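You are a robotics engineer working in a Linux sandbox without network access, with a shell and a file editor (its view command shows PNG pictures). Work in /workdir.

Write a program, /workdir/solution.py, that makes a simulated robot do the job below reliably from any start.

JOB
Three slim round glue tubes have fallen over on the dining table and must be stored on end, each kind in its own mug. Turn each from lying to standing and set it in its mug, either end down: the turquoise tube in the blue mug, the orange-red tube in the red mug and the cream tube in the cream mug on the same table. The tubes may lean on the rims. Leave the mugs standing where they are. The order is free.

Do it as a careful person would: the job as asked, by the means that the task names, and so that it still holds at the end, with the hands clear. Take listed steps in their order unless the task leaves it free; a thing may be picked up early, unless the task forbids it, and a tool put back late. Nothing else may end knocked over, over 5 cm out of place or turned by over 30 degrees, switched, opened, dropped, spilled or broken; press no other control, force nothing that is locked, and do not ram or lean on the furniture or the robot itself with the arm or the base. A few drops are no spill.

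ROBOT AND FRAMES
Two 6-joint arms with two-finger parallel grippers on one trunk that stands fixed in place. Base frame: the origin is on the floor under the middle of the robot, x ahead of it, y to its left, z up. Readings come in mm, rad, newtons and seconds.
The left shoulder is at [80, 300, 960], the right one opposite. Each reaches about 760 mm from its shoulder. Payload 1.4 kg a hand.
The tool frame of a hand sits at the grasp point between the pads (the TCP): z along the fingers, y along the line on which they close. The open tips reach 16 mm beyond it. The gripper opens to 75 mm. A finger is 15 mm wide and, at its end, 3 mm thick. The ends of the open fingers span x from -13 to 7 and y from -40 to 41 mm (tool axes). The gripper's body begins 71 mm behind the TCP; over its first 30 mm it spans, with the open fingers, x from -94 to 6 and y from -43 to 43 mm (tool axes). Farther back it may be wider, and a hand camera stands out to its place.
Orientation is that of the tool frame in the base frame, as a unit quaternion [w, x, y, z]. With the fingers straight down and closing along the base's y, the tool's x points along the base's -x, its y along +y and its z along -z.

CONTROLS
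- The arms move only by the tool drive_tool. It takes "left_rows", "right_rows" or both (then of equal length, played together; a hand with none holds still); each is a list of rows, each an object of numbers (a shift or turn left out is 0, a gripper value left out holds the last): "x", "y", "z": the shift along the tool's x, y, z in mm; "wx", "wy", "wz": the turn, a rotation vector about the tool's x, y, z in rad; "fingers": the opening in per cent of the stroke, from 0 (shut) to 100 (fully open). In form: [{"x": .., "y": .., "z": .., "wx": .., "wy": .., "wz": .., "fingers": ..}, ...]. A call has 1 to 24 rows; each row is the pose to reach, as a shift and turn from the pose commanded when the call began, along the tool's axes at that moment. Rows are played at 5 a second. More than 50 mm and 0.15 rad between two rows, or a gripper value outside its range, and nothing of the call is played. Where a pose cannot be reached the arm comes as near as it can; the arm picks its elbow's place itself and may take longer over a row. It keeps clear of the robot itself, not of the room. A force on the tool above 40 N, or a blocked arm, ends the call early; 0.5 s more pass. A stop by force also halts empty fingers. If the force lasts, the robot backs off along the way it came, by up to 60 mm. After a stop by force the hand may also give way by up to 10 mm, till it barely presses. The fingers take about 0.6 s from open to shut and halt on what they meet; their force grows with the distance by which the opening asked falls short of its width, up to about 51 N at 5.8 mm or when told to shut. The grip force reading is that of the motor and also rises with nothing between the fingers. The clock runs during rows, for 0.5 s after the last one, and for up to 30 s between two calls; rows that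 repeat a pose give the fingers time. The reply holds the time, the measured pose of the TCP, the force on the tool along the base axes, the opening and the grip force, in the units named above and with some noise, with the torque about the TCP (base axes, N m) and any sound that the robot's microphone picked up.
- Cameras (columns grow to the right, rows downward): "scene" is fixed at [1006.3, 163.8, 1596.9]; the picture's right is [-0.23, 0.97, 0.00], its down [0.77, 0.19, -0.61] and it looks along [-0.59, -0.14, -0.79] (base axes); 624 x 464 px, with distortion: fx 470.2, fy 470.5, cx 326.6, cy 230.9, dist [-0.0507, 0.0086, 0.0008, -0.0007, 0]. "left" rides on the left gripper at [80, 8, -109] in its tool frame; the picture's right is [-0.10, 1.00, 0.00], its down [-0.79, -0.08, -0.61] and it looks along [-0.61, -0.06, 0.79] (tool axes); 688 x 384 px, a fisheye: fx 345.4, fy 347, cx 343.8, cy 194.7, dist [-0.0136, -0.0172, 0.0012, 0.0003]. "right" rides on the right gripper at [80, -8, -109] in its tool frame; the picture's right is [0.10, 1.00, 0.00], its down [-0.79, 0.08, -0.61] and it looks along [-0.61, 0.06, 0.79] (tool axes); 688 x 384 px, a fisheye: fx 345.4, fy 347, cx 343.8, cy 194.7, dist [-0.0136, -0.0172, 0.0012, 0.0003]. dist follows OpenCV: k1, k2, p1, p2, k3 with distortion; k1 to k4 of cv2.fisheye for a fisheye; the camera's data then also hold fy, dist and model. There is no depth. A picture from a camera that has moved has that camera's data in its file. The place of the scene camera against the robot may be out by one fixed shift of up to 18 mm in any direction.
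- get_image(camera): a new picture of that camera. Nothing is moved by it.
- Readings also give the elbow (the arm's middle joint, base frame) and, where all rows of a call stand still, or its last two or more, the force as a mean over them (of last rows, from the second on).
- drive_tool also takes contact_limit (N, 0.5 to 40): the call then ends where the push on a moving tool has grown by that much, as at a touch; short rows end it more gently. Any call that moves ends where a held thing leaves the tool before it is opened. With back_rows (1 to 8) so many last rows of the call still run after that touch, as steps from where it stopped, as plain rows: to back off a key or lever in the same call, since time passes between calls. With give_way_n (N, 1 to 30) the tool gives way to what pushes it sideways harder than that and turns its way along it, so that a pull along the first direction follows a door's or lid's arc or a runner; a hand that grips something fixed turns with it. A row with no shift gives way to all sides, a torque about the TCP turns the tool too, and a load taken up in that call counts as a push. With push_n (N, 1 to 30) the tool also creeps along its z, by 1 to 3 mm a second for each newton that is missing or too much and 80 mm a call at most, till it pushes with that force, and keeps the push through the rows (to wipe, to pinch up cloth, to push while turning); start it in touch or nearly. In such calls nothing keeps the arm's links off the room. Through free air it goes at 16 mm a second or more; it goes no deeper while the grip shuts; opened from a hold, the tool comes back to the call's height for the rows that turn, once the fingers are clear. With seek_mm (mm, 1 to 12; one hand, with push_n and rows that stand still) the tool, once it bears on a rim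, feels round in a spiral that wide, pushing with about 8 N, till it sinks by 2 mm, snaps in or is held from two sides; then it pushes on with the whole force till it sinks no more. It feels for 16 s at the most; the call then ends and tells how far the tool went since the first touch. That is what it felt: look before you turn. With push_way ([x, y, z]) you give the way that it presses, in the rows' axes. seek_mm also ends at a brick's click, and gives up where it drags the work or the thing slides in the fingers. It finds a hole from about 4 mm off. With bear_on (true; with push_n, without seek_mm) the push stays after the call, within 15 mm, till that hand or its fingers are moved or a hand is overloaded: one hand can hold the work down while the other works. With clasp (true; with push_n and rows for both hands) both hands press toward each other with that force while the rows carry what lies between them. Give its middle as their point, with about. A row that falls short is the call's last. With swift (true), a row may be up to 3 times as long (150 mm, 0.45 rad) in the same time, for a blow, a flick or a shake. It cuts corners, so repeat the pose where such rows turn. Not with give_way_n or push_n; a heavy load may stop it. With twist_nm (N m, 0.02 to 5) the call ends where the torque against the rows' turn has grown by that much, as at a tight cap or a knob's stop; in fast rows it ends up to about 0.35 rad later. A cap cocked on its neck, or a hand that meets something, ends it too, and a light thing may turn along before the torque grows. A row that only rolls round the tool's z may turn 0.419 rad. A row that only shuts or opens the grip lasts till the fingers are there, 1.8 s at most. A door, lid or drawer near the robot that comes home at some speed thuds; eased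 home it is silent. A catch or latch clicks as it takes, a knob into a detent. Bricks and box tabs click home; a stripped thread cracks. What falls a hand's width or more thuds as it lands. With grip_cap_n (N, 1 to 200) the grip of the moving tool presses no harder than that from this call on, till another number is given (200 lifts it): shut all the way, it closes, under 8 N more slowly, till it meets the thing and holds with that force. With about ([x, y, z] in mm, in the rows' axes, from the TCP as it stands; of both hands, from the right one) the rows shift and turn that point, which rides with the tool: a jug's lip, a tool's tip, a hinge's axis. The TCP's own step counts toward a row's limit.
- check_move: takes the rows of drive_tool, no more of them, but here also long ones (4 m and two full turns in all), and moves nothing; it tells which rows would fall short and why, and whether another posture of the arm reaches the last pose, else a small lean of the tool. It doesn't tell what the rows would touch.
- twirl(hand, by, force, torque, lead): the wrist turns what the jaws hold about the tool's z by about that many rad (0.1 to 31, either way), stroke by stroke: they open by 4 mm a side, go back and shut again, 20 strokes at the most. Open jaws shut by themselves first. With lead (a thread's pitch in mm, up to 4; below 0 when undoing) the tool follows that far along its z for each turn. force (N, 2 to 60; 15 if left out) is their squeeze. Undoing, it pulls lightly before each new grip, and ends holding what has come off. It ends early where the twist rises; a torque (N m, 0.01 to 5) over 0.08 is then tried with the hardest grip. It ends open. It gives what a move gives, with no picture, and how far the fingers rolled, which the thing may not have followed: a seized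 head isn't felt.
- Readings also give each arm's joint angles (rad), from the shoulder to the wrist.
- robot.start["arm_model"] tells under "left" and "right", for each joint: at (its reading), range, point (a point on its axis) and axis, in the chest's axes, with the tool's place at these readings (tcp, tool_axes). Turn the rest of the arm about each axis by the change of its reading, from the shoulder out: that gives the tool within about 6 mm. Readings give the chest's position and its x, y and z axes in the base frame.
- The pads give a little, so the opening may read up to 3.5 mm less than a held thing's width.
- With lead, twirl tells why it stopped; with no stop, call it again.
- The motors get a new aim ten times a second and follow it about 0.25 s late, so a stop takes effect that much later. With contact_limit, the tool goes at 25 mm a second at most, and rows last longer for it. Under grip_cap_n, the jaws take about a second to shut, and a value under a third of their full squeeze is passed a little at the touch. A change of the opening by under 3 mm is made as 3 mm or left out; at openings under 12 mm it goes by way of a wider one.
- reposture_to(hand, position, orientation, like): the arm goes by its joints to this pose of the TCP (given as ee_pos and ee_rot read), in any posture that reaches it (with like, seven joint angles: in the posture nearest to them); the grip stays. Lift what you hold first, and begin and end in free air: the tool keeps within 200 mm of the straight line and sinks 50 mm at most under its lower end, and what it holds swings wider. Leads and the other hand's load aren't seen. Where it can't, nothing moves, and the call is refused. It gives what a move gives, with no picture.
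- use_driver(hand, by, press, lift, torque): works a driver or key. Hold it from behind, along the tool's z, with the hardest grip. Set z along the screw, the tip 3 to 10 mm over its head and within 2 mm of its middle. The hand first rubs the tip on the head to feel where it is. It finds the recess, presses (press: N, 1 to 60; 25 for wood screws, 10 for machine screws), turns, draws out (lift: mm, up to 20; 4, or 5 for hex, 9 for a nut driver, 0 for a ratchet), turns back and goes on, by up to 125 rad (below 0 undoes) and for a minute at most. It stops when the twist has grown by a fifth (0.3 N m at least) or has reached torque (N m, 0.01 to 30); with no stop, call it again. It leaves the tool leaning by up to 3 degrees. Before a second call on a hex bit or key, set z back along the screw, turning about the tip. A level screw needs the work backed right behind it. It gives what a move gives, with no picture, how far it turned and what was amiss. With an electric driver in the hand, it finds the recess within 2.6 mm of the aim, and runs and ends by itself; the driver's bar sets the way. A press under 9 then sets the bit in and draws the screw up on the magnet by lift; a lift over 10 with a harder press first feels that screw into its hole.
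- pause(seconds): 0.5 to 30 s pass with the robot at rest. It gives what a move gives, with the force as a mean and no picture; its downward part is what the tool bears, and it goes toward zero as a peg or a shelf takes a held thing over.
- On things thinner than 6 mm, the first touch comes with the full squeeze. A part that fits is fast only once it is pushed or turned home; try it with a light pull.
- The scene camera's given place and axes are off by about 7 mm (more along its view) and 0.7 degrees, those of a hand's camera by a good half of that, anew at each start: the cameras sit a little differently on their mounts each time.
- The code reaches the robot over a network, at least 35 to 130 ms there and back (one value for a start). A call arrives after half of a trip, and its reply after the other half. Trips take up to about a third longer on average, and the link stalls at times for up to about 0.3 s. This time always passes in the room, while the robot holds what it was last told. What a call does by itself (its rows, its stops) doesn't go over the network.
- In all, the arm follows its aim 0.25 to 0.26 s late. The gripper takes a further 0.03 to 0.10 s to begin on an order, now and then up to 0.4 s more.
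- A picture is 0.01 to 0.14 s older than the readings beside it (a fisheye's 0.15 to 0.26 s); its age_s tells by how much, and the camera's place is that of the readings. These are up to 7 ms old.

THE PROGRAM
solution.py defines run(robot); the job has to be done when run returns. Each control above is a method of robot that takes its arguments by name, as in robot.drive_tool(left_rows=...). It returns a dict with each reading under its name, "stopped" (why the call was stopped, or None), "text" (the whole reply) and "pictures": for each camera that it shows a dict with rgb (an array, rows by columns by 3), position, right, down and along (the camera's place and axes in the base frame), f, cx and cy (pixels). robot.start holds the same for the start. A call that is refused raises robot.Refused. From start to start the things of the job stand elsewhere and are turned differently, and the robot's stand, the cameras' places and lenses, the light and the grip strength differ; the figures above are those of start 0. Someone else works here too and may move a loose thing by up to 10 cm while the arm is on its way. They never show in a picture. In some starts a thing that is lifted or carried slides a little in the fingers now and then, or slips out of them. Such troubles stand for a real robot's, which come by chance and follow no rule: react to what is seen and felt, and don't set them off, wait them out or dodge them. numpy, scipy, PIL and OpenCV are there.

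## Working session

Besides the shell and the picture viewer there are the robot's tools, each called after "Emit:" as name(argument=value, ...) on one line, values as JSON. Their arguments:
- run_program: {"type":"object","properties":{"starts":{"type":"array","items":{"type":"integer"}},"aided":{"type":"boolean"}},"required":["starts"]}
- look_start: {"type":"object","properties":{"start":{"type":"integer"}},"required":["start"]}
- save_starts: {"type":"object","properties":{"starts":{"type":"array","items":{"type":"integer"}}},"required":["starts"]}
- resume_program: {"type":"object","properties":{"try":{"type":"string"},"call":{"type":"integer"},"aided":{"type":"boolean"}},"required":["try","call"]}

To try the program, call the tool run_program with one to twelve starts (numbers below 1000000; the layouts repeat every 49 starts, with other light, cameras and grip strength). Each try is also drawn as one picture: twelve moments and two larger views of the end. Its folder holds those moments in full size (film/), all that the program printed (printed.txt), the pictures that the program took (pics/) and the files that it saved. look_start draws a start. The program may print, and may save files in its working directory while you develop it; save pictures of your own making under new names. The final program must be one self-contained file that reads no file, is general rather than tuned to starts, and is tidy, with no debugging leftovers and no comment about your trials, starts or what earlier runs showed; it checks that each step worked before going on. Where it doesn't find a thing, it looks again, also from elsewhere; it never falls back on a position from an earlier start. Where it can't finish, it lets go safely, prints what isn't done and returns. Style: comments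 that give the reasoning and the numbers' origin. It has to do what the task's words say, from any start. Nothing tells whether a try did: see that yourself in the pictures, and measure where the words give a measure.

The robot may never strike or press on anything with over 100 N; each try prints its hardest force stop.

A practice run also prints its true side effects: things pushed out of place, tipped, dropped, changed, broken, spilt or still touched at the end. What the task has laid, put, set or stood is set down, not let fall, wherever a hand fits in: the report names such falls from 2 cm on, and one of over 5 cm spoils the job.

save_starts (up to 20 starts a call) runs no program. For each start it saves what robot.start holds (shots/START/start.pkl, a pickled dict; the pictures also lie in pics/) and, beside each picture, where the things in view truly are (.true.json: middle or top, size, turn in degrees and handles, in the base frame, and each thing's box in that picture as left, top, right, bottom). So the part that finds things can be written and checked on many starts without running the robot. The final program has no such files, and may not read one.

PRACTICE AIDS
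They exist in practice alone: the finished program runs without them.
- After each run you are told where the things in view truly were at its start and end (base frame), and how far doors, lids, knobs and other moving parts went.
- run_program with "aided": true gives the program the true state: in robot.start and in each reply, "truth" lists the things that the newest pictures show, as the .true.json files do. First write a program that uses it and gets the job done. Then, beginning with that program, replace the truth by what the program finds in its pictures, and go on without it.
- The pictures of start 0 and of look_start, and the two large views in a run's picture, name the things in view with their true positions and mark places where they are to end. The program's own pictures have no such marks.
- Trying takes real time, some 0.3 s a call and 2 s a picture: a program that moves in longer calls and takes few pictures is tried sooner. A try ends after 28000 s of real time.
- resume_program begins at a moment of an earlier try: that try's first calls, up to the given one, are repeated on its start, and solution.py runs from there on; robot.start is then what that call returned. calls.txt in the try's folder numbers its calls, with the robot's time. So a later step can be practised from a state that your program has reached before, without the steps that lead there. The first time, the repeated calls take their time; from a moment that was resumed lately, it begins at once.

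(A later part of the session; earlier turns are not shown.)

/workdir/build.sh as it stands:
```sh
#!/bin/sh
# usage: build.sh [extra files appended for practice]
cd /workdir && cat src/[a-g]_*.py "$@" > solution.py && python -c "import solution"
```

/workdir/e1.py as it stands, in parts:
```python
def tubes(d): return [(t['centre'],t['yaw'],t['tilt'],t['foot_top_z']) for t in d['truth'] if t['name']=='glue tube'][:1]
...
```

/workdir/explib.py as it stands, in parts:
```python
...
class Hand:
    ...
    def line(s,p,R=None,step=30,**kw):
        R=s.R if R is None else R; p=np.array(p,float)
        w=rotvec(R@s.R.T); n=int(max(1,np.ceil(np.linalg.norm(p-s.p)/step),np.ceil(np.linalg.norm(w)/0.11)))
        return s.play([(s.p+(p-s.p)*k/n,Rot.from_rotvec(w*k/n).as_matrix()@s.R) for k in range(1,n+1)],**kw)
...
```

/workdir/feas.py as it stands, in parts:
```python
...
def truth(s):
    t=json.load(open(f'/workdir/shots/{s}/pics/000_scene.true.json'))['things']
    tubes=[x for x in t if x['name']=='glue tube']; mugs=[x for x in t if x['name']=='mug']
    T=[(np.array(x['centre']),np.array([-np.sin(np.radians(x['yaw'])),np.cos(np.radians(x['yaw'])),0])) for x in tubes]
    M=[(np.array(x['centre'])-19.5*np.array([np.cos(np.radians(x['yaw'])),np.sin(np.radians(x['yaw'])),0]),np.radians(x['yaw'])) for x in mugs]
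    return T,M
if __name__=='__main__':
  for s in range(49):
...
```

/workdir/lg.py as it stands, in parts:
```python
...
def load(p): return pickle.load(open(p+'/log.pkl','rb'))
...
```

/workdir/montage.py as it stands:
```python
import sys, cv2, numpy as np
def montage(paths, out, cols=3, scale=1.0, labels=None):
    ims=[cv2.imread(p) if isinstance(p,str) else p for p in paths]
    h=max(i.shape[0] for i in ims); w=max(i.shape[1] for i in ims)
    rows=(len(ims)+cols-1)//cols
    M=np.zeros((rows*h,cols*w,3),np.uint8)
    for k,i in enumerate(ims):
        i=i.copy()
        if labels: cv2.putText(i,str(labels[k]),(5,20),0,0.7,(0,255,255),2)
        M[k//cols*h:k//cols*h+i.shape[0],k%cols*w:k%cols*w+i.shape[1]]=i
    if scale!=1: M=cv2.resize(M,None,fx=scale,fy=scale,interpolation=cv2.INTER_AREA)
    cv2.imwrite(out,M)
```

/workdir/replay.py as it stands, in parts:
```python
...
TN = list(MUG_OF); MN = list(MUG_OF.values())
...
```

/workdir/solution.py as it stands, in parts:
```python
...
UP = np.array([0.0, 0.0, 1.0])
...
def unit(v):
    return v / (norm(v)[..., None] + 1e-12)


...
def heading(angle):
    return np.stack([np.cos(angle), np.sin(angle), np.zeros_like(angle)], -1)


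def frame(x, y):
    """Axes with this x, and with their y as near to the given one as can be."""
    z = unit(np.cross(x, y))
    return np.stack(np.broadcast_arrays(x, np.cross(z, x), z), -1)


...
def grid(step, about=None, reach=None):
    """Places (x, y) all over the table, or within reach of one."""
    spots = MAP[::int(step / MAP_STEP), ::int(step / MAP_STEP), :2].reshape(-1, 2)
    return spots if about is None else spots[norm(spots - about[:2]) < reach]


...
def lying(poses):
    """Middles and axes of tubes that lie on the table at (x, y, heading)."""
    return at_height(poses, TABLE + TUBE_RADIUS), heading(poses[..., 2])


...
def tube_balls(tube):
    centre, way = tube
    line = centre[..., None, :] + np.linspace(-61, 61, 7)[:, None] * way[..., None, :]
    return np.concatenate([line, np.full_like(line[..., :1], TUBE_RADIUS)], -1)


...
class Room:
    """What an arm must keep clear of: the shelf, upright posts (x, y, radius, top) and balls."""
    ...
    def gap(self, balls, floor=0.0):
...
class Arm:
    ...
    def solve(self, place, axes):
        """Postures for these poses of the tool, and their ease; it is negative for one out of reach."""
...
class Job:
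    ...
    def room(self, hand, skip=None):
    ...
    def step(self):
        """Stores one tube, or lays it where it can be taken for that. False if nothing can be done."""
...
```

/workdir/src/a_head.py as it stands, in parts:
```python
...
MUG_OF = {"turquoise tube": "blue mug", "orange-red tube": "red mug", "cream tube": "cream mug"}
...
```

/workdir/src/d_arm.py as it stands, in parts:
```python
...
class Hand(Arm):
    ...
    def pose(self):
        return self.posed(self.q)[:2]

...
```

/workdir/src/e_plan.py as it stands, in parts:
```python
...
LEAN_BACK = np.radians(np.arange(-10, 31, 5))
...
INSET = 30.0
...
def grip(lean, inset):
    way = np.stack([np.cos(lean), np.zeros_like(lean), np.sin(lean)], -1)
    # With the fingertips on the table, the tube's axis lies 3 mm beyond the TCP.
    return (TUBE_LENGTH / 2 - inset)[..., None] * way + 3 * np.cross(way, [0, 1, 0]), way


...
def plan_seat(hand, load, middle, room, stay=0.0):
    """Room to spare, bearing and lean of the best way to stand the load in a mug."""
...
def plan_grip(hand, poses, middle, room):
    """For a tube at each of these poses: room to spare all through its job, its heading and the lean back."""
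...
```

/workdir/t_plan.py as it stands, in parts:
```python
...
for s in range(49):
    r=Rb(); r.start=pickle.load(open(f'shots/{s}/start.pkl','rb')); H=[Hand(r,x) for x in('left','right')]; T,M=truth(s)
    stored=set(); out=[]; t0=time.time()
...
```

Emit:
run_program(starts=[7,8,33,13], aided=true)

```text
start 7: the program ran to its end; ended at 326 s after 231 calls; force stops 0; side effects: none; picture: runs/011_start7/film.png
truly, at the start (base frame, mm): glue tube middle [325.0, -70.0, 774.0], turned -90.0 degrees; mug middle [589.0, 14.0, 807.0], turned 126.0 degrees; glue tube middle [295.0, 50.0, 774.0], turned -90.0 degrees; mug middle [492.0, 256.0, 807.0], turned 25.0 degrees; glue tube middle [475.0, -150.0, 774.0], turned -90.0 degrees; mug middle [750.0, -152.0, 807.0], turned -81.0 degrees; mobile phone middle [460.0, 420.0, 765.0], turned -140.0 degrees
truly, at the end (base frame, mm): glue tube middle [602.0, -1.0, 841.0], turned -53.0 degrees; mug middle [589.0, 14.0, 807.0], turned 126.0 degrees; glue tube middle [481.0, 247.0, 841.0], turned -134.0 degrees; mug middle [492.0, 256.0, 807.0], turned 25.0 degrees; glue tube middle [752.0, -137.0, 841.0], turned -32.0 degrees; mug middle [750.0, -152.0, 807.0], turned -81.0 degrees; mobile phone middle [460.0, 420.0, 765.0], turned -140.0 degrees
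truly, parts that move: remote control channel button slides from 0 (shut) to 3 (open) mm: -0 at the start, -0 to -0 on the way, -0 at the end; remote control power button slides from 0 (shut) to 3 (open) mm: -0 at the start, -0 to -0 on the way, -0 at the end

take #6 r crea a0 472,-150Trouble: the cream tube is not where it was.

take #21 r crea a-20 514,-90  td-3 | lay #37 510,-110  td+3
take #59 r crea a5 511,-107  td-1  STOP 76 stopped in row 6 (right hand): the held thing left the tool; the comma 0.0 Trouble: the tube has left the right hand.

take #88 r crea a0 481,-105  td+2 | stand #105  e11 e1  td-1
take #138 r turq a15 323,-69  td+4 | stand #155  e3 e2  td-3
take #185 l oran a15 294,51  td+5 | stand #202  e1 e2  td-1
end #231 t326 cpu 70

start 8: the program ran to its end; ended at 227 s after 175 calls; force stops 0; side effects: none; picture: runs/011_start8/film.png
truly, at the start (base frame, mm): glue tube middle [325.0, -170.0, 774.0], turned -90.0 degrees; mug middle [628.0, -69.0, 807.0], turned 98.0 degrees; glue tube middle [295.0, -50.0, 774.0], turned -90.0 degrees; mug middle [511.0, 105.0, 807.0], turned -75.0 degrees; glue tube middle [475.0, -250.0, 774.0], turned -90.0 degrees; mug middle [719.0, -225.0, 807.0], turned -174.0 degrees; mobile phone middle [460.0, 320.0, 765.0], turned -140.0 degrees
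truly, at the end (base frame, mm): glue tube middle [637.0, -85.0, 841.0], turned -77.0 degrees; mug middle [628.0, -69.0, 807.0], turned 98.0 degrees; glue tube middle [507.0, 118.0, 841.0], turned -56.0 degrees; mug middle [511.0, 105.0, 807.0], turned -75.0 degrees; glue tube middle [741.0, -221.0, 841.0], turned -100.0 degrees; mug middle [719.0, -225.0, 807.0], turned -174.0 degrees; mobile phone middle [460.0, 320.0, 765.0], turned -140.0 degrees
truly, parts that move: remote control channel button slides from 0 (shut) to 3 (open) mm: -0 at the start, -0 to -0 on the way, -0 at the end; remote control power button slides from 0 (shut) to 3 (open) mm: -0 at the start, -0 to -0 on the way, -0 at the end

take #8 r crea a0 476,-249  td-1 | stand #24  e4 [sight +1] e2  td-3
take #61 r turq a15 327,-170Trouble: the turquoise tube is not where it was.

take #77 r turq a15 306,-226  td-0 | stand #92  e2 e2  td-2
take #123 l oran a5 297,-50  td+1 | stand #140  e11 e7 e2  td-3
end #175 t227 cpu 48

start 33: the program ran to its end; ended at 275 s after 176 calls; force stops 0; side effects: none; picture: runs/011_start33/film.png
truly, at the start (base frame, mm): glue tube middle [428.0, 110.0, 774.0], turned -135.0 degrees; mug middle [697.0, 0.0, 807.0], turned -51.0 degrees; glue tube middle [491.0, 216.0, 774.0], turned -135.0 degrees; mug middle [761.0, 180.0, 807.0], turned -4.0 degrees; glue tube middle [477.0, -53.0, 774.0], turned -135.0 degrees; mug middle [703.0, -257.0, 807.0], turned -153.0 degrees
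truly, at the end (base frame, mm): glue tube middle [687.0, 16.0, 841.0], turned -102.0 degrees; mug middle [697.0, 0.0, 807.0], turned -51.0 degrees; glue tube middle [745.0, 182.0, 841.0], turned -83.0 degrees; mug middle [761.0, 180.0, 807.0], turned -4.0 degrees; glue tube middle [724.0, -248.0, 841.0], turned 67.0 degrees; mug middle [703.0, -257.0, 807.0], turned -153.0 degrees
truly, parts that move: remote control channel button slides from 0 (shut) to 3 (open) mm: -0 at the start, -0 to -0 on the way, -0 at the end

take #8 l oran a0 489,218  td+1 | stand #25  e2 e1  td-9
take #60 l turq a5 426,112  td+0 | stand #76  e1 e2  td-6
take #110 r crea a15 476,-51  td+1 | stand #126  e2 e1  td-3 [survey +3]
end #176 t275 cpu 79

start 13: the program ran to its end; ended at 296 s after 223 calls; force stops 0; side effects: none; picture: runs/011_start13/film.png
truly, at the start (base frame, mm): glue tube middle [325.0, -70.0, 774.0], turned -90.0 degrees; mug middle [581.0, 7.0, 807.0], turned 132.0 degrees; glue tube middle [295.0, 50.0, 774.0], turned -90.0 degrees; mug middle [541.0, 153.0, 807.0], turned 171.0 degrees; glue tube middle [475.0, -150.0, 774.0], turned -90.0 degrees; mug middle [748.0, -134.0, 807.0], turned -98.0 degrees; mobile phone middle [460.0, 420.0, 765.0], turned -140.0 degrees
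truly, at the end (base frame, mm): glue tube middle [600.0, -6.0, 841.0], turned -54.0 degrees; mug middle [581.0, 7.0, 807.0], turned 132.0 degrees; glue tube middle [563.0, 146.0, 841.0], turned -121.0 degrees; mug middle [541.0, 153.0, 807.0], turned 171.0 degrees; glue tube middle [752.0, -117.0, 841.0], turned -25.0 degrees; mug middle [748.0, -134.0, 807.0], turned -98.0 degrees; mobile phone middle [460.0, 420.0, 765.0], turned -140.0 degrees
truly, parts that move: remote control channel button slides from 0 (shut) to 3 (open) mm: -0 at the start, -0 to -0 on the way, -0 at the end; remote control power button slides from 0 (shut) to 3 (open) mm: -0 at the start, -0 to -0 on the way, -0 at the end

take #6 r crea a0 476,-144  td+2  STOP 22 stopped in row 4 (right hand): the held thing left the tool; the comma 8.6 Trouble: the tube has left the right hand.

take #30 r crea a-10 478,-146  td-2 | lay #46 470,-150  td-0
take #68 r crea a5 475,-152  td+3 | stand #85  e9 e6 e4  td-4
take #124 r turq a15 327,-66  td+6 | stand #141  e2 e6  td-4
take #174 l oran a15 296,53  td+0 | stand #191  e3 e3  td-6
end #223 t296 cpu 70
```

View /workdir/runs/011_start33/film.png

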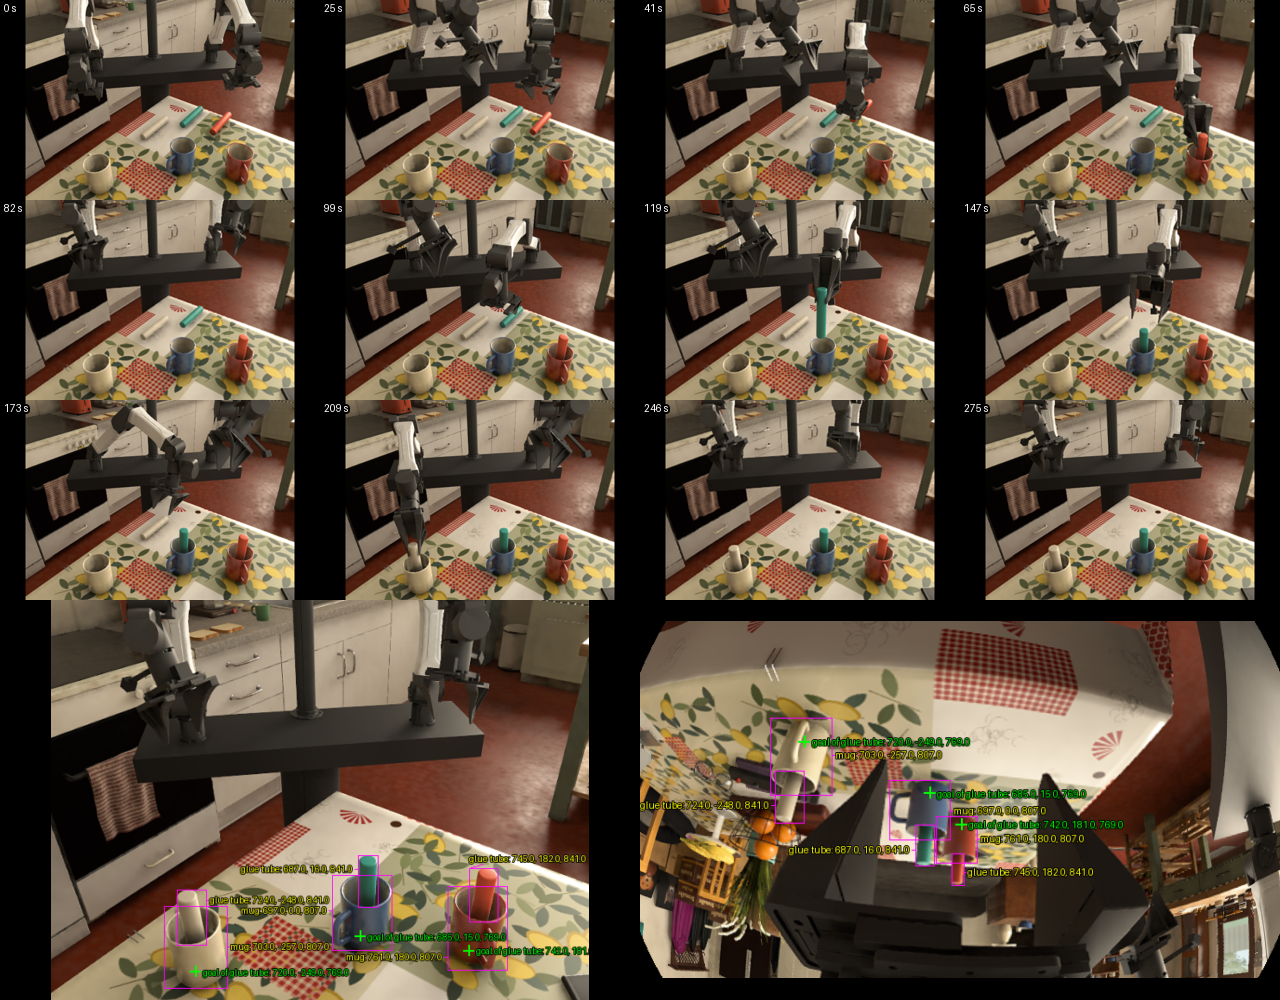

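```bash
cd /workdir && ./build.sh && wc -l solution.py
```

```text
1331 solution.py
```

Emit:
run_program(starts=[59,61])

```text
start 59: the program ran to its end; ended at 254 s after 187 calls; force stops 0; side effects: none; picture: runs/012_start59/film.png
truly, at the start (base frame, mm): glue tube middle [325.0, -170.0, 774.0], turned -90.0 degrees; mug middle [604.0, -61.0, 807.0], turned 45.0 degrees; glue tube middle [295.0, -50.0, 774.0], turned -90.0 degrees; mug middle [408.0, 161.0, 807.0], turned -175.0 degrees; glue tube middle [475.0, -250.0, 774.0], turned -90.0 degrees; mug middle [752.0, -219.0, 807.0], turned -127.0 degrees; mobile phone middle [460.0, 320.0, 765.0], turned -140.0 degrees
truly, at the end (base frame, mm): glue tube middle [594.0, -72.0, 841.0], turned -67.0 degrees; mug middle [604.0, -61.0, 807.0], turned 45.0 degrees; glue tube middle [429.0, 162.0, 841.0], turned -160.0 degrees; mug middle [408.0, 161.0, 807.0], turned -175.0 degrees; glue tube middle [764.0, -202.0, 841.0], turned -71.0 degrees; mug middle [752.0, -219.0, 807.0], turned -127.0 degrees; mobile phone middle [460.0, 320.0, 765.0], turned -140.0 degrees
truly, parts that move: remote control channel button slides from 0 (shut) to 3 (open) mm: -0 at the start, -0 to -0 on the way, -0 at the end; remote control power button slides from 0 (shut) to 3 (open) mm: -0 at the start, -0 to -0 on the way, -0 at the end

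start 61: the program ran to its end; ended at 345 s after 246 calls; force stops 0; side effects: none; picture: runs/012_start61/film.png
truly, at the start (base frame, mm): glue tube middle [325.0, -170.0, 774.0], turned -90.0 degrees; mug middle [610.0, -38.0, 807.0], turned -87.0 degrees; glue tube middle [295.0, -50.0, 774.0], turned -90.0 degrees; mug middle [484.0, 134.0, 807.0], turned 119.0 degrees; glue tube middle [475.0, -250.0, 774.0], turned -90.0 degrees; mug middle [745.0, -224.0, 807.0], turned -174.0 degrees; mobile phone middle [460.0, 320.0, 765.0], turned -140.0 degrees
truly, at the end (base frame, mm): glue tube middle [615.0, -22.0, 841.0], turned -67.0 degrees; mug middle [610.0, -38.0, 807.0], turned -87.0 degrees; glue tube middle [496.0, 116.0, 841.0], turned -120.0 degrees; mug middle [484.0, 134.0, 807.0], turned 119.0 degrees; glue tube middle [767.0, -220.0, 841.0], turned -19.0 degrees; mug middle [745.0, -224.0, 807.0], turned -175.0 degrees; mobile phone middle [460.0, 320.0, 765.0], turned -140.0 degrees
truly, parts that move: remote control channel button slides from 0 (shut) to 3 (open) mm: -0 at the start, -0 to -0 on the way, -0 at the end; remote control power button slides from 0 (shut) to 3 (open) mm: -0 at the start, -0 to -0 on the way, -0 at the end
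Trouble: the tube has left the right hand.
Trouble: the tube has left the right hand.
```

```bash
cd /workdir && cp solution.py good_v1.py && cat > t_mc.py <<'E'
from replay import *
import sys,time
from feas import truth
class Rb: pass
def setup(s):
    r=Rb(); r.start=pickle.load(open(f'shots/{s}/start.pkl','rb')); job=Job(r); T,M=truth(s)
    for h in job.hands:
        out=heading(np.radians(-45.0 if h.side=="left" else 45.0)); h.q=h.solve(np.array([340,0.93*h.points[0,1],1000]),frame(-unit(out+0.5*UP),np.cross(UP,out)))[0]
    for k in range(3):
        job.mugs[MN[k]]=np.r_[M[k][0][:2],M[k][1]]; job.tubes[TN[k]]=np.r_[T[k][0][:2],np.arctan2(T[k][1][1],T[k][1][0])]
    job.trodden=np.vstack([tube_balls(lying(p))[::3,:2] for p in job.tubes.values()])
    u=T[0][1][:2]*np.sign(T[0][1][0]); v=np.array([-u[1],u[0]])
    edge=lambda p:np.minimum((p-T[1][0][:2])@u+85,(p-T[2][0][:2])@v+100)
    g=grid(20); job.eyes.cloth=g[edge(g)>30]
    return job,edge
def disturb(job,edge,name,rng):
    p0=job.tubes[name]
    while True:
        slip=rng.random()<0.4; d=rng.uniform(0,140) if slip else rng.uniform(30,100)
        p=p0+np.r_[d*heading(np.array(rng.uniform(0,7)))[:2],rng.normal()*(0.6 if slip else 0.3)]
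        b=tube_balls(lying(p))
        if edge(p[:2])>30 and edge(b[:,:2]).min()>-20 and Room(job.room(job.hands[0],name).posts).gap(b)>(0 if slip else 8): break
    job.tubes[name]=p; job.trodden=np.vstack([job.trodden,b[::3,:2]])
def simulate(s,seed,verbose=False):
    rng=np.random.default_rng([s,seed]); job,edge=setup(s); log=[]; which=TN[rng.integers(3)]; st=dict(done=seed==0)
    class Moved(Exception): pass
    def take(hand,name,load,pose):
        if name==which and not st['done']: st['done']=True; disturb(job,edge,name,rng); log.append(f'{name[:4]} moved {job.tubes[name]*[1,1,57.3]}'); raise Moved
        job.held=name; hand.load=load; del job.tubes[name]
    def lay(hand,pose): job.tubes[job.held]=pose; hand.load=None; log.append(f'shift {job.held[:4]} {pose*[1,1,57.3]}')
    def stand(hand,name): job.released.add(name); hand.load=None; log.append(f'store {name[:4]}')
    job.take,job.lay,job.stand,job.watch=take,lay,stand,lambda *a:0
    for _ in range(12):
        try:
            if not job.step(): break
        except Moved: pass
    return len(job.released)==3,log,job
if __name__=='__main__':
    res=[]; t=time.time()
    for s in range(int(sys.argv[1]),49,2):
        for seed in range(int(sys.argv[2]),int(sys.argv[3])):
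            ok,log,job=simulate(s,seed); res.append((s,seed,ok,sum('shift' in l for l in log),job.mugs,job.tubes,job.released))
    pickle.dump(res,open(f'mc{sys.argv[1]}.pkl','wb')); print(len(res),'fails',[(r[0],r[1]) for r in res if not r[2]],'shifts',np.mean([r[3] for r in res]),'t',(time.time()-t)/len(res))
E
export OMP_NUM_THREADS=1 OPENBLAS_NUM_THREADS=1; time (python t_mc.py 0 0 5 & python t_mc.py 1 0 5; wait)
```

```text
120 fails [(47, 1)] shifts 0.75 t 3.498719314734141
125 fails [(0, 1), (16, 3), (34, 3)] shifts 0.672 t 3.369710968017578
real	7m2.332s
user	13m26.662s
sys	0m1.962s
```

```bash
cd /workdir && cat > t_mcv.py <<'E'
from t_mc import *
from montage import montage
R=pickle.load(open('mc0.pkl','rb'))+pickle.load(open('mc1.pkl','rb'))
print('undisturbed shifts',[(r[0],r[3]) for r in R if r[1]==0 and r[3]],'hist',np.bincount([r[3] for r in R]))
ims=[];lab=[]
for s,seed,ok,n,mugs,tubes,rel in R:
    if ok: continue
    im=np.full((450,450,3),255,np.uint8); P=lambda p:(int(225-p[1]*0.6),int(520-p[0]*0.6))
    for (t,m),col in zip(MUG_OF.items(),((200,200,0),(0,60,255),(120,180,200))):
        cv2.circle(im,P(mugs[m]),23,col,-1 if t in rel else 2); cv2.line(im,P(mugs[m][:2]+39*heading(mugs[m][2])[:2]),P(mugs[m][:2]+76*heading(mugs[m][2])[:2]),col,6)
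        if t in tubes: c,u=lying(tubes[t]); cv2.line(im,P(c-62*u),P(c+62*u),col,16)
    cv2.line(im,P([164,400]),P([164,-400]),(0,0,0),2); ims.append(im); lab.append(f'{s},{seed} n{n}')
if ims: montage(ims[:12],'v/a.png',cols=4,labels=lab)
E
python t_mcv.py
```

```text
undisturbed shifts [(0, 1), (2, 1), (6, 1), (14, 1), (16, 1), (20, 1), (24, 1), (28, 1), (30, 1), (32, 1), (34, 1), (46, 1), (1, 1), (3, 1), (7, 1), (9, 1), (11, 1), (13, 1), (19, 1), (21, 1), (23, 1), (27, 1), (29, 1), (33, 1), (35, 1), (37, 1), (39, 1), (43, 1), (47, 1)] hist [ 93 138  12   1   0   0   0   0   0   1]
```

View /workdir/v/a.png

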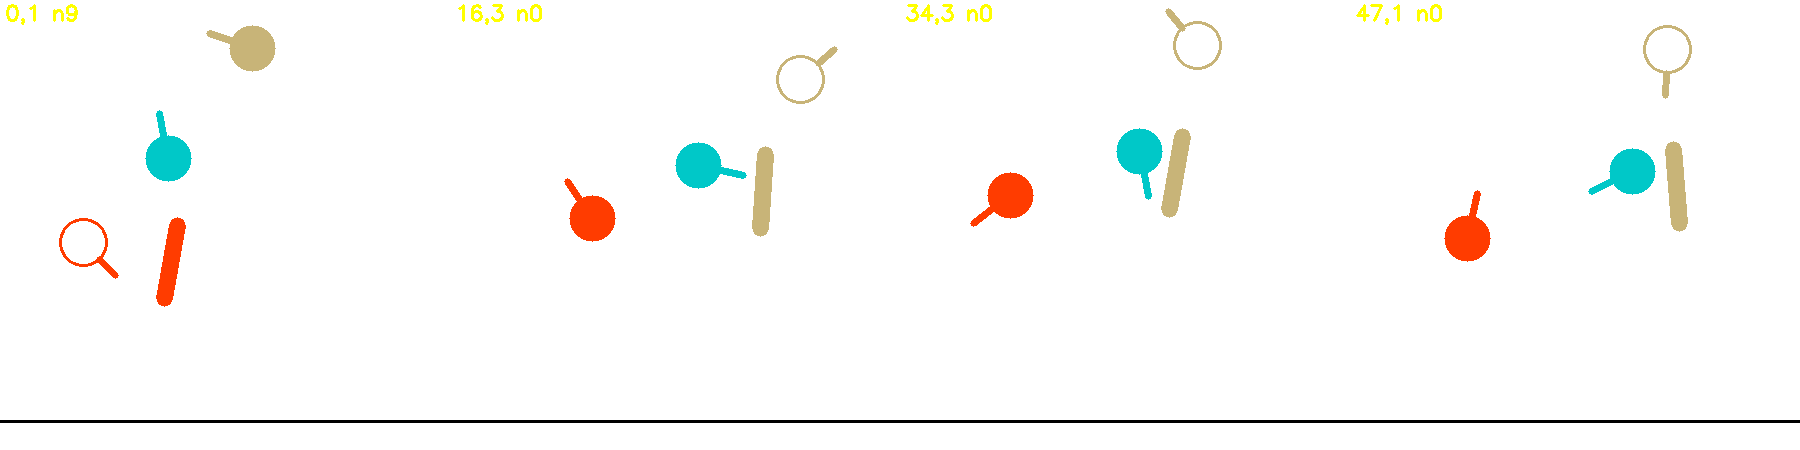

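```bash
cd /workdir && cat > t12.py <<'E'
from t_mc import *
ok,log,job=simulate(0,1); print(log[:6])
name=TN[1]; pose=job.tubes[name]; mid=job.mugs[MN[1]]
for h in job.hands:
    for room in (job.room(h,name),Room(job.room(h,name).posts)): print(h.side,plan_grip(h,pose[None],mid,room),plan_seat(h,grip(LEAN_BACK,np.array(INSET)),mid,room)[0])
E
python t12.py
```

```text
['shift crea [ 530.  -150.   136.3]', 'store crea', 'store turq', 'oran moved [423.8  84.5  -9.9]', 'shift oran [430.   90.  170.1]', 'shift oran [430.   90.  170.1]']
left (array([-28.1]), array([3.]), array([0.])) [-268.8 -153.5    9.3   19.9   20.    20.    20.    20.    20. ]
left (array([-28.1]), array([3.]), array([0.])) [-268.8 -153.5    9.3   19.9   20.    20.    20.    20.    20. ]
right (array([3.7]), array([6.1]), array([-0.1])) [-0.4  9.  19.  20.  19.9 20.  18.  15.9 12.4]
right (array([20.]), array([6.1]), array([0.3])) [-0.4  9.  19.  20.  20.  20.  20.  20.  20. ]
```

```bash
cd /workdir && wc -l src/*.py && cat build.sh && cat src/a_head.py src/d_arm.py
```

```text
   71 src/a_head.py
  225 src/b_cam.py
  276 src/c_find.py
  262 src/d_arm.py
  136 src/e_plan.py
   66 src/f_eyes.py
  295 src/g_job.py
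 1331 total
#!/bin/sh
# usage: build.sh [extra files appended for practice]
cd /workdir && cat src/[a-g]_*.py "$@" > solution.py && python -c "import solution"
import copy
import itertools

import cv2
import numpy as np
from scipy.optimize import least_squares
from scipy.spatial import Delaunay
from scipy.spatial.transform import Rotation

MUG_OF = {"turquoise tube": "blue mug", "orange-red tube": "red mug", "cream tube": "cream mug"}

# Sizes of the things, in mm.
TABLE = 760.0
TUBE_LENGTH, TUBE_RADIUS = 150.0, 14.0
MUG_RADIUS, MUG_BORE, MUG_HANDLE = 39.0, 35.0, 78.0
RIM, MUG_FLOOR = TABLE + 94.0, TABLE + 9.0
UP = np.array([0.0, 0.0, 1.0])


class Trouble(Exception):
    """A step did not work; the hands are cleared and the table is looked at afresh."""


def norm(v):
    return np.sqrt(np.einsum("...i,...i", v, v))


def unit(v):
    return v / (norm(v)[..., None] + 1e-12)


def rotate(matrix, v):
    return np.einsum("...ij,...j->...i", matrix, v)


def turn(vector):
    """Rotation matrices of rotation vectors."""
    angle = norm(vector)[..., None, None] + 1e-12
    cross = np.cross(np.eye(3), vector[..., None, :]) / angle
    return np.eye(3) + np.sin(angle) * cross + (1 - np.cos(angle)) * cross @ cross


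def turn_between(a, b):
    """Rotation vector, in base axes, that takes the frame a to the frame b."""
    return Rotation.from_matrix(b @ a.T).as_rotvec()


def heading(angle):
    return np.stack([np.cos(angle), np.sin(angle), np.zeros_like(angle)], -1)


def frame(x, y):
    """Axes with this x, and with their y as near to the given one as can be."""
    z = unit(np.cross(x, y))
    return np.stack(np.broadcast_arrays(x, np.cross(z, x), z), -1)


def climb(score, start, spread, rounds=7, size=150):
    """The best parameters near the start, and their score: draws at random, then about the best draws."""
    draw = np.random.default_rng(0)
    best = middle = np.array(start, float)
    cover = np.diag(np.square(spread))
    for _ in range(rounds):
        steps = draw.standard_normal((size, len(best))) @ np.linalg.cholesky(cover).T
        tries = np.vstack([best, middle, middle + steps])
        values = score(tries)
        order = np.argsort(-values)
        best, value, good = tries[order[0]], values[order[0]], tries[order[:size // 8]]
        cover = 0.15 * cover + 0.85 * (good - middle).T @ (good - middle) / len(good)
        middle = good.mean(0)
    return best, value


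JOINTS = [0, 1, 3, 4, 5, 6]  # The third of the seven readings belongs to no joint.
OPEN = 75.0
# The shelf that carries the arms.
SHELF = np.array(list(itertools.product((-82.0, 164.0), (-434.0, 434.0), (794.0, 856.0))))
# The hand as balls (x, y, z, radius; tool frame): motor, rail, the camera's rod and the camera.
HAND_BALLS = np.array([[-43, 0, z, 34] for z in (-190, -155, -120)]
                      + [[x, y, -85, 22] for x in (-76, -44, -12) for y in (-28, 28)]
                      + [[x, 0, -121, 12] for x in (10, 32, 54)] + [[86, 0, -119, 24]], float)
# One finger, from its tip to its broad root; y counts from its inner face.
FINGER_BALLS = np.array([[-3, 0, 7, 10], [-6, 2, -10, 12], [-10, 7, -30, 16], [-10, 12, -55, 19],
                         [-42, 10, -52, 17], [-74, 12, -65, 19]], float)


def tube_balls(tube):
    centre, way = tube
    line = centre[..., None, :] + np.linspace(-61, 61, 7)[:, None] * way[..., None, :]
    return np.concatenate([line, np.full_like(line[..., :1], TUBE_RADIUS)], -1)


def join(*sets):
    """Sets of balls as one, whatever leading axes each has."""
    lead = np.broadcast_shapes(*(s.shape[:-2] for s in sets))
    return np.concatenate([np.broadcast_to(s, lead + s.shape[-2:]) for s in sets], -2)


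class Room:
    """What an arm must keep clear of: the shelf, upright posts (x, y, radius, top) and balls."""

    def __init__(self, posts, balls=()):
        self.posts, self.balls = posts, balls

    def gap(self, balls, floor=0.0):
        x, y, z, radius = np.moveaxis(balls.astype(np.float32), -1, 0)
        gap = np.minimum(z - floor, np.maximum(x - SHELF[-1, 0], z - SHELF[-1, 2]))
        for px, py, width, top in np.float32(self.posts):
            beside, over = np.sqrt((x - px) ** 2 + (y - py) ** 2) - width, z - top
            gap = np.minimum(gap, np.where((beside > 0) & (over > 0), np.sqrt(beside ** 2 + over ** 2),
                                           np.maximum(beside, over)))
        for bx, by, bz, size in np.float32(self.balls):
            gap = np.minimum(gap, np.sqrt((x - bx) ** 2 + (y - by) ** 2 + (z - bz) ** 2) - size)
        return (gap - radius).min(-1)


class Arm:
    """The geometry of one arm, for any number of postures at once."""

    def __init__(self, start, side):
        model, chest = start["arm_model"][side], np.array(start["chest position"])
        self.at, self.range, self.hinges, points = (np.array(model[key], float)[JOINTS]
                                                    for key in ("at", "range", "axis", "point"))
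        self.hinges, self.points = unit(self.hinges), points + chest
        self.tcp = np.array(model["tcp"]) + chest
        self.tool = Rotation.from_matrix(np.transpose(model["tool_axes"])).as_matrix()
        # How the tool truly lies against its readings, as last seen: a shift and a turn in its
        # own frame. Every pose worked out here is the true one.
        self.offset, self.skew = np.zeros(3), np.eye(3)
        # The elbow stays short of straight: there the arm may flip it to the other side.
        upper, fore = unit(np.diff(self.points[1:4], axis=0))
        self.range[2, 0] = self.at[2] - np.arccos(upper @ fore) + 0.15

    def posed(self, q):
        """Place and axes of the tool, and a point on and the direction of each joint's axis."""
        spin, shift, points, hinges = np.eye(3), np.zeros(3), [], []
        for i, (point, hinge) in enumerate(zip(self.points, self.hinges)):
            own = turn((q[..., i] - self.at[i])[..., None] * hinge)
            shift, spin = shift + rotate(spin, point - own @ point), spin @ own
            points.append(spin @ point + shift)
            hinges.append(spin @ hinge)
        place = spin @ (self.tcp + self.tool @ self.offset) + shift
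        return place, spin @ self.tool @ self.skew, np.stack(points, -2), np.stack(hinges, -2)

    def ease(self, q):
        """How far the joints are from their limits, as about the mm by which the tool could still go."""
        return (np.minimum(q - self.range[:, 0], self.range[:, 1] - q) * [150, 150, 40, 150, 150, 150]).min(-1)

    def solve(self, place, axes):
        """Postures for these poses of the tool, and their ease; it is negative for one out of reach."""
        q = np.tile(self.at, np.broadcast_shapes(place.shape[:-1], axes.shape[:-2]) + (1,))
        lever = 200.0  # mm that a rad counts for.
        for _ in range(20):
            at, own, points, hinges = self.posed(q)
            error = np.concatenate([place - at, lever / 2 * np.cross(own, axes, axis=-2).sum(-1)], -1)
            rates = np.concatenate([np.cross(hinges, at[..., None, :] - points), lever * hinges], -1)
            step = np.linalg.solve(rates @ rates.swapaxes(-1, -2) + 100 * np.eye(6), rates @ error[..., None])[..., 0]
            step /= np.maximum(np.abs(step).max(-1, keepdims=True) / 0.5, 1)
            q = np.clip(q + step, self.range[:, 0], self.range[:, 1])
        miss = norm(place - at) + lever * norm(norm(axes - own))
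        return q, np.where(miss < 2, self.ease(q), -miss)

    def raised(self, q, height):
        """The posture turned up at the shoulder alone, which is always in reach, to about this height of the TCP."""
        place, _, points, hinges = self.posed(q)
        rate = np.cross(hinges[..., 1, :], place - points[..., 1, :])[..., 2]
        return q + ((height - place[..., 2]) / rate)[..., None] * np.eye(6)[1]

    def balls(self, q, opening, load=None):
        """The arm, its hand and the tube in it (centre and direction in the tool frame) as balls."""
        place, axes, points, _ = self.posed(q)
        finger = FINGER_BALLS + [0, opening / 2, 0, 0]
        tube = tube_balls(load) if load else np.zeros((0, 4))
        tube[:, 3] += 0.15 * norm(tube[:, :3])  # It may swing between the pads.
        local = join(HAND_BALLS, finger, finger * [1, -1, 1, 1], tube)
        centres = place[..., None, :] + local[..., :3] @ axes.swapaxes(-1, -2)
        hand = np.concatenate([centres, np.broadcast_to(local[..., 3:], centres[..., :1].shape)], -1)
        limbs = [points[..., i, :] + share * (points[..., i + 1, :] - points[..., i, :])
                 for i in (1, 2) for share in (0.2, 0.4, 0.6, 0.8, 1.0)] + [points[..., 4, :]]
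        limbs = np.stack(limbs, -2)
        return join(hand, np.concatenate([limbs, np.full_like(limbs[..., :1], 45.0)], -1))


ROW_MM, ROW_RAD = 25.0, 0.09  # An easy pace, well within what a row may have.
TRAVEL_GAP = 30.0  # On a long way the soft arm strays by up to 12 mm, and its readings err too.


class Hand(Arm):
    """An arm as it stands, and its moves.

    The soft arm rests some way off its command. So each call's rows are steps from the
    measured pose: the sag is then much the same at both ends and drops out.
    """

    def __init__(self, robot, side):
        super().__init__(robot.start, side)
        self.robot, self.side, self.load = robot, side, None
        self.read(robot.start)
        camera, (place, axes) = View(robot.start["pictures"][side]), self.pose
        self.mount = (camera.place - place) @ axes, axes.T @ camera.axes

    def read(self, reply):
        self.q = np.array(reply[self.side + "_joint angles"])[JOINTS]
        self.opening, self.squeeze = reply[self.side + "_opening"], reply[self.side + "_finger_force"]

    @property
    def pose(self):
        return self.posed(self.q)[:2]

    def correct(self, place, axes, keep_height=False):
        """Takes in the pose in which the tool is seen to be."""
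        self.offset, self.skew = np.zeros(3), np.eye(3)
        read_place, read_axes = self.pose
        self.offset, self.skew = (place - read_place) * [1, 1, not keep_height] @ read_axes, read_axes.T @ axes

    def body(self):
        return self.balls(self.q, self.opening, self.load)

    def holds(self):
        """A held tube reads its own width, less the pads' give, and takes the squeeze."""
        return abs(self.opening - 2 * TUBE_RADIUS + 1) < 5 and self.squeeze > 5

    def drive(self, rows, **options):
        try:
            reply = self.robot.drive_tool(**{self.side + "_rows": rows}, **options)
        except self.robot.Refused as refusal:
            raise Trouble(f"a move of the {self.side} hand was refused: {refusal}")
        self.read(reply)
        if self.load and not self.holds():
            self.load = None
            raise Trouble(f"the tube has left the {self.side} hand")
        if reply["stopped"]:
            raise Trouble(f"the {self.side} hand was stopped: {reply['stopped']}")

    def follow(self, places, axes):
        """Moves the tool through close-set poses, the first of which is about where it is."""
        spins = Rotation.from_matrix(axes)
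        steps = np.maximum(norm(np.diff(places, axis=0)) / ROW_MM, (spins[1:] * spins[:-1].inv()).magnitude() / ROW_RAD)
        way = np.concatenate([[0], np.cumsum(steps)])
        chosen = np.searchsorted(way, np.linspace(0, way[-1], int(way[-1]) + 2)[1:] - 1e-9)
        last = 0
        for part in np.array_split(chosen, len(chosen) // 14 + 1):
            place, own = self.pose
            behind = places[last] - place
            if norm(behind) > 40:
                raise Trouble(f"the {self.side} hand does not follow")
            shifts = places[part] - place - np.linspace(1, 0, len(part) + 1)[1:, None] * behind
            read, last = own @ self.skew.T, part[-1]
            rows = np.hstack([shifts @ read, turn_between(own, axes[part]) @ read])
            self.drive([dict(zip(("x", "y", "z", "wx", "wy", "wz"), row)) for row in rows.tolist()])

    def slide(self, place, axes=None):
        """Moves the tool in a straight line, and tells by how much it fell short."""
        start, own = self.pose
        share = np.linspace(0, 1, 100)[:, None]
        spin = np.zeros(3) if axes is None else turn_between(own, axes)
        self.follow(start + share * (place - start), turn(share * spin) @ own)
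        return place - self.pose[0]

    def settle(self, place, axes=None):
        """Makes up, in free air, what friction has held back."""
        for _ in range(2):
            if norm(place - self.pose[0]) > 2.5:
                self.slide(place, axes)

    def travel(self, goal, room):
        """Goes to a posture by the joints, on a way that bows out as far as the room asks."""
        def ways(bows, count=21):
            share = np.linspace(0, 1, count)[:, None]
            return self.q + share * (goal - self.q) + np.sin(np.pi * share) * bows[..., None, :]

        def gaps(q):
            return room.gap(self.balls(q, self.opening, self.load), RIM)

        def score(bows):
            q = ways(bows)
            tight = np.maximum(wanted - gaps(q), 0)
            strained = np.maximum(np.minimum(self.ease(ways(np.zeros(6))), 25) - self.ease(q), 0)
            return -(tight ** 2 + 4 * strained ** 2).mean(-1) - 10 * (bows ** 2).sum(-1)

        bow = np.zeros(6)
        direct = gaps(ways(bow))
        # Near an end that is itself tight, no more room can be asked than it has.
        length = norm(goal - self.q) * np.linspace(0, 300, len(direct))
        wanted = np.minimum(np.minimum(direct[0] + length / 2, direct[-1] + length[::-1] / 2), TRAVEL_GAP)
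        if (direct < wanted - 3).any():
            bow, _ = climb(score, bow, [0.2] * 6, 10, 80)
            if (gaps(ways(bow)) < np.minimum(wanted - 5, 10)).any():
                raise Trouble(f"the {self.side} hand has no clear way")
        self.follow(*self.posed(ways(bow, 300))[:2])
        if norm(self.posed(goal)[0] - self.pose[0]) > 40:
            raise Trouble(f"the {self.side} hand did not get where it was sent")

    def touch_down(self, place, axes, beyond):
        """Lowers the tool till it is borne up, at about this place or at most so far beyond it.

        The arm gives about 2 mm to a newton, so a touch shows as steps that it doesn't make.
        But friction too swallows up to 25 mm when the joints turn about: the higher up the
        tool stands still, the more of such steps it takes to be believed.
        """
        height, missed = self.pose[0][2] - place[2], 0.0
        while height > -beyond and missed < np.clip(3 + 1.5 * height, 3, 32):
            step = np.clip(0.6 * height, 5, 25)
            short = -self.slide(place + (height - step) * UP, axes)[2]
            height, missed = height - step + short, missed + short if short > 0.5 * step else 0.0
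        if height > 14:
            raise Trouble(f"something is in the way of the {self.side} hand")

    def rise(self):
        """Brings the hand and its load over the rims: straight up as far as it reaches, then from the shoulder."""
        body = self.body()
        lack = RIM + 20 - (body[:, 2] - body[:, 3]).min()
        if lack > 10:
            place, axes = self.pose
            # What lies close in front of the shelf is drawn away from it on the way up.
            away = np.clip(SHELF[-1, 0] + 30 - (body[:, 0] - body[:, 3])[body[:, 2] < RIM].min(initial=999), 0, 25)
            places = place + np.linspace(0, 1, 12)[:, None] * [away, 0, lack]
            ease = self.solve(places, axes)[1]
            last = max(np.flatnonzero((ease > 12) | (places[:, 2] < place[2] + 45)))
            self.slide(places[last])
            if last < len(places) - 1:
                self.swing(self.raised(self.q, place[2] + lack))

    def swing(self, goal):
        self.follow(*self.posed(np.linspace(self.q, goal, 200))[:2])

    def fingers(self, share, **options):
        self.drive([{"fingers": share}] * 6, **options)

    def let_go(self):
        self.load = None
        self.fingers(100)
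        self.rise()
```

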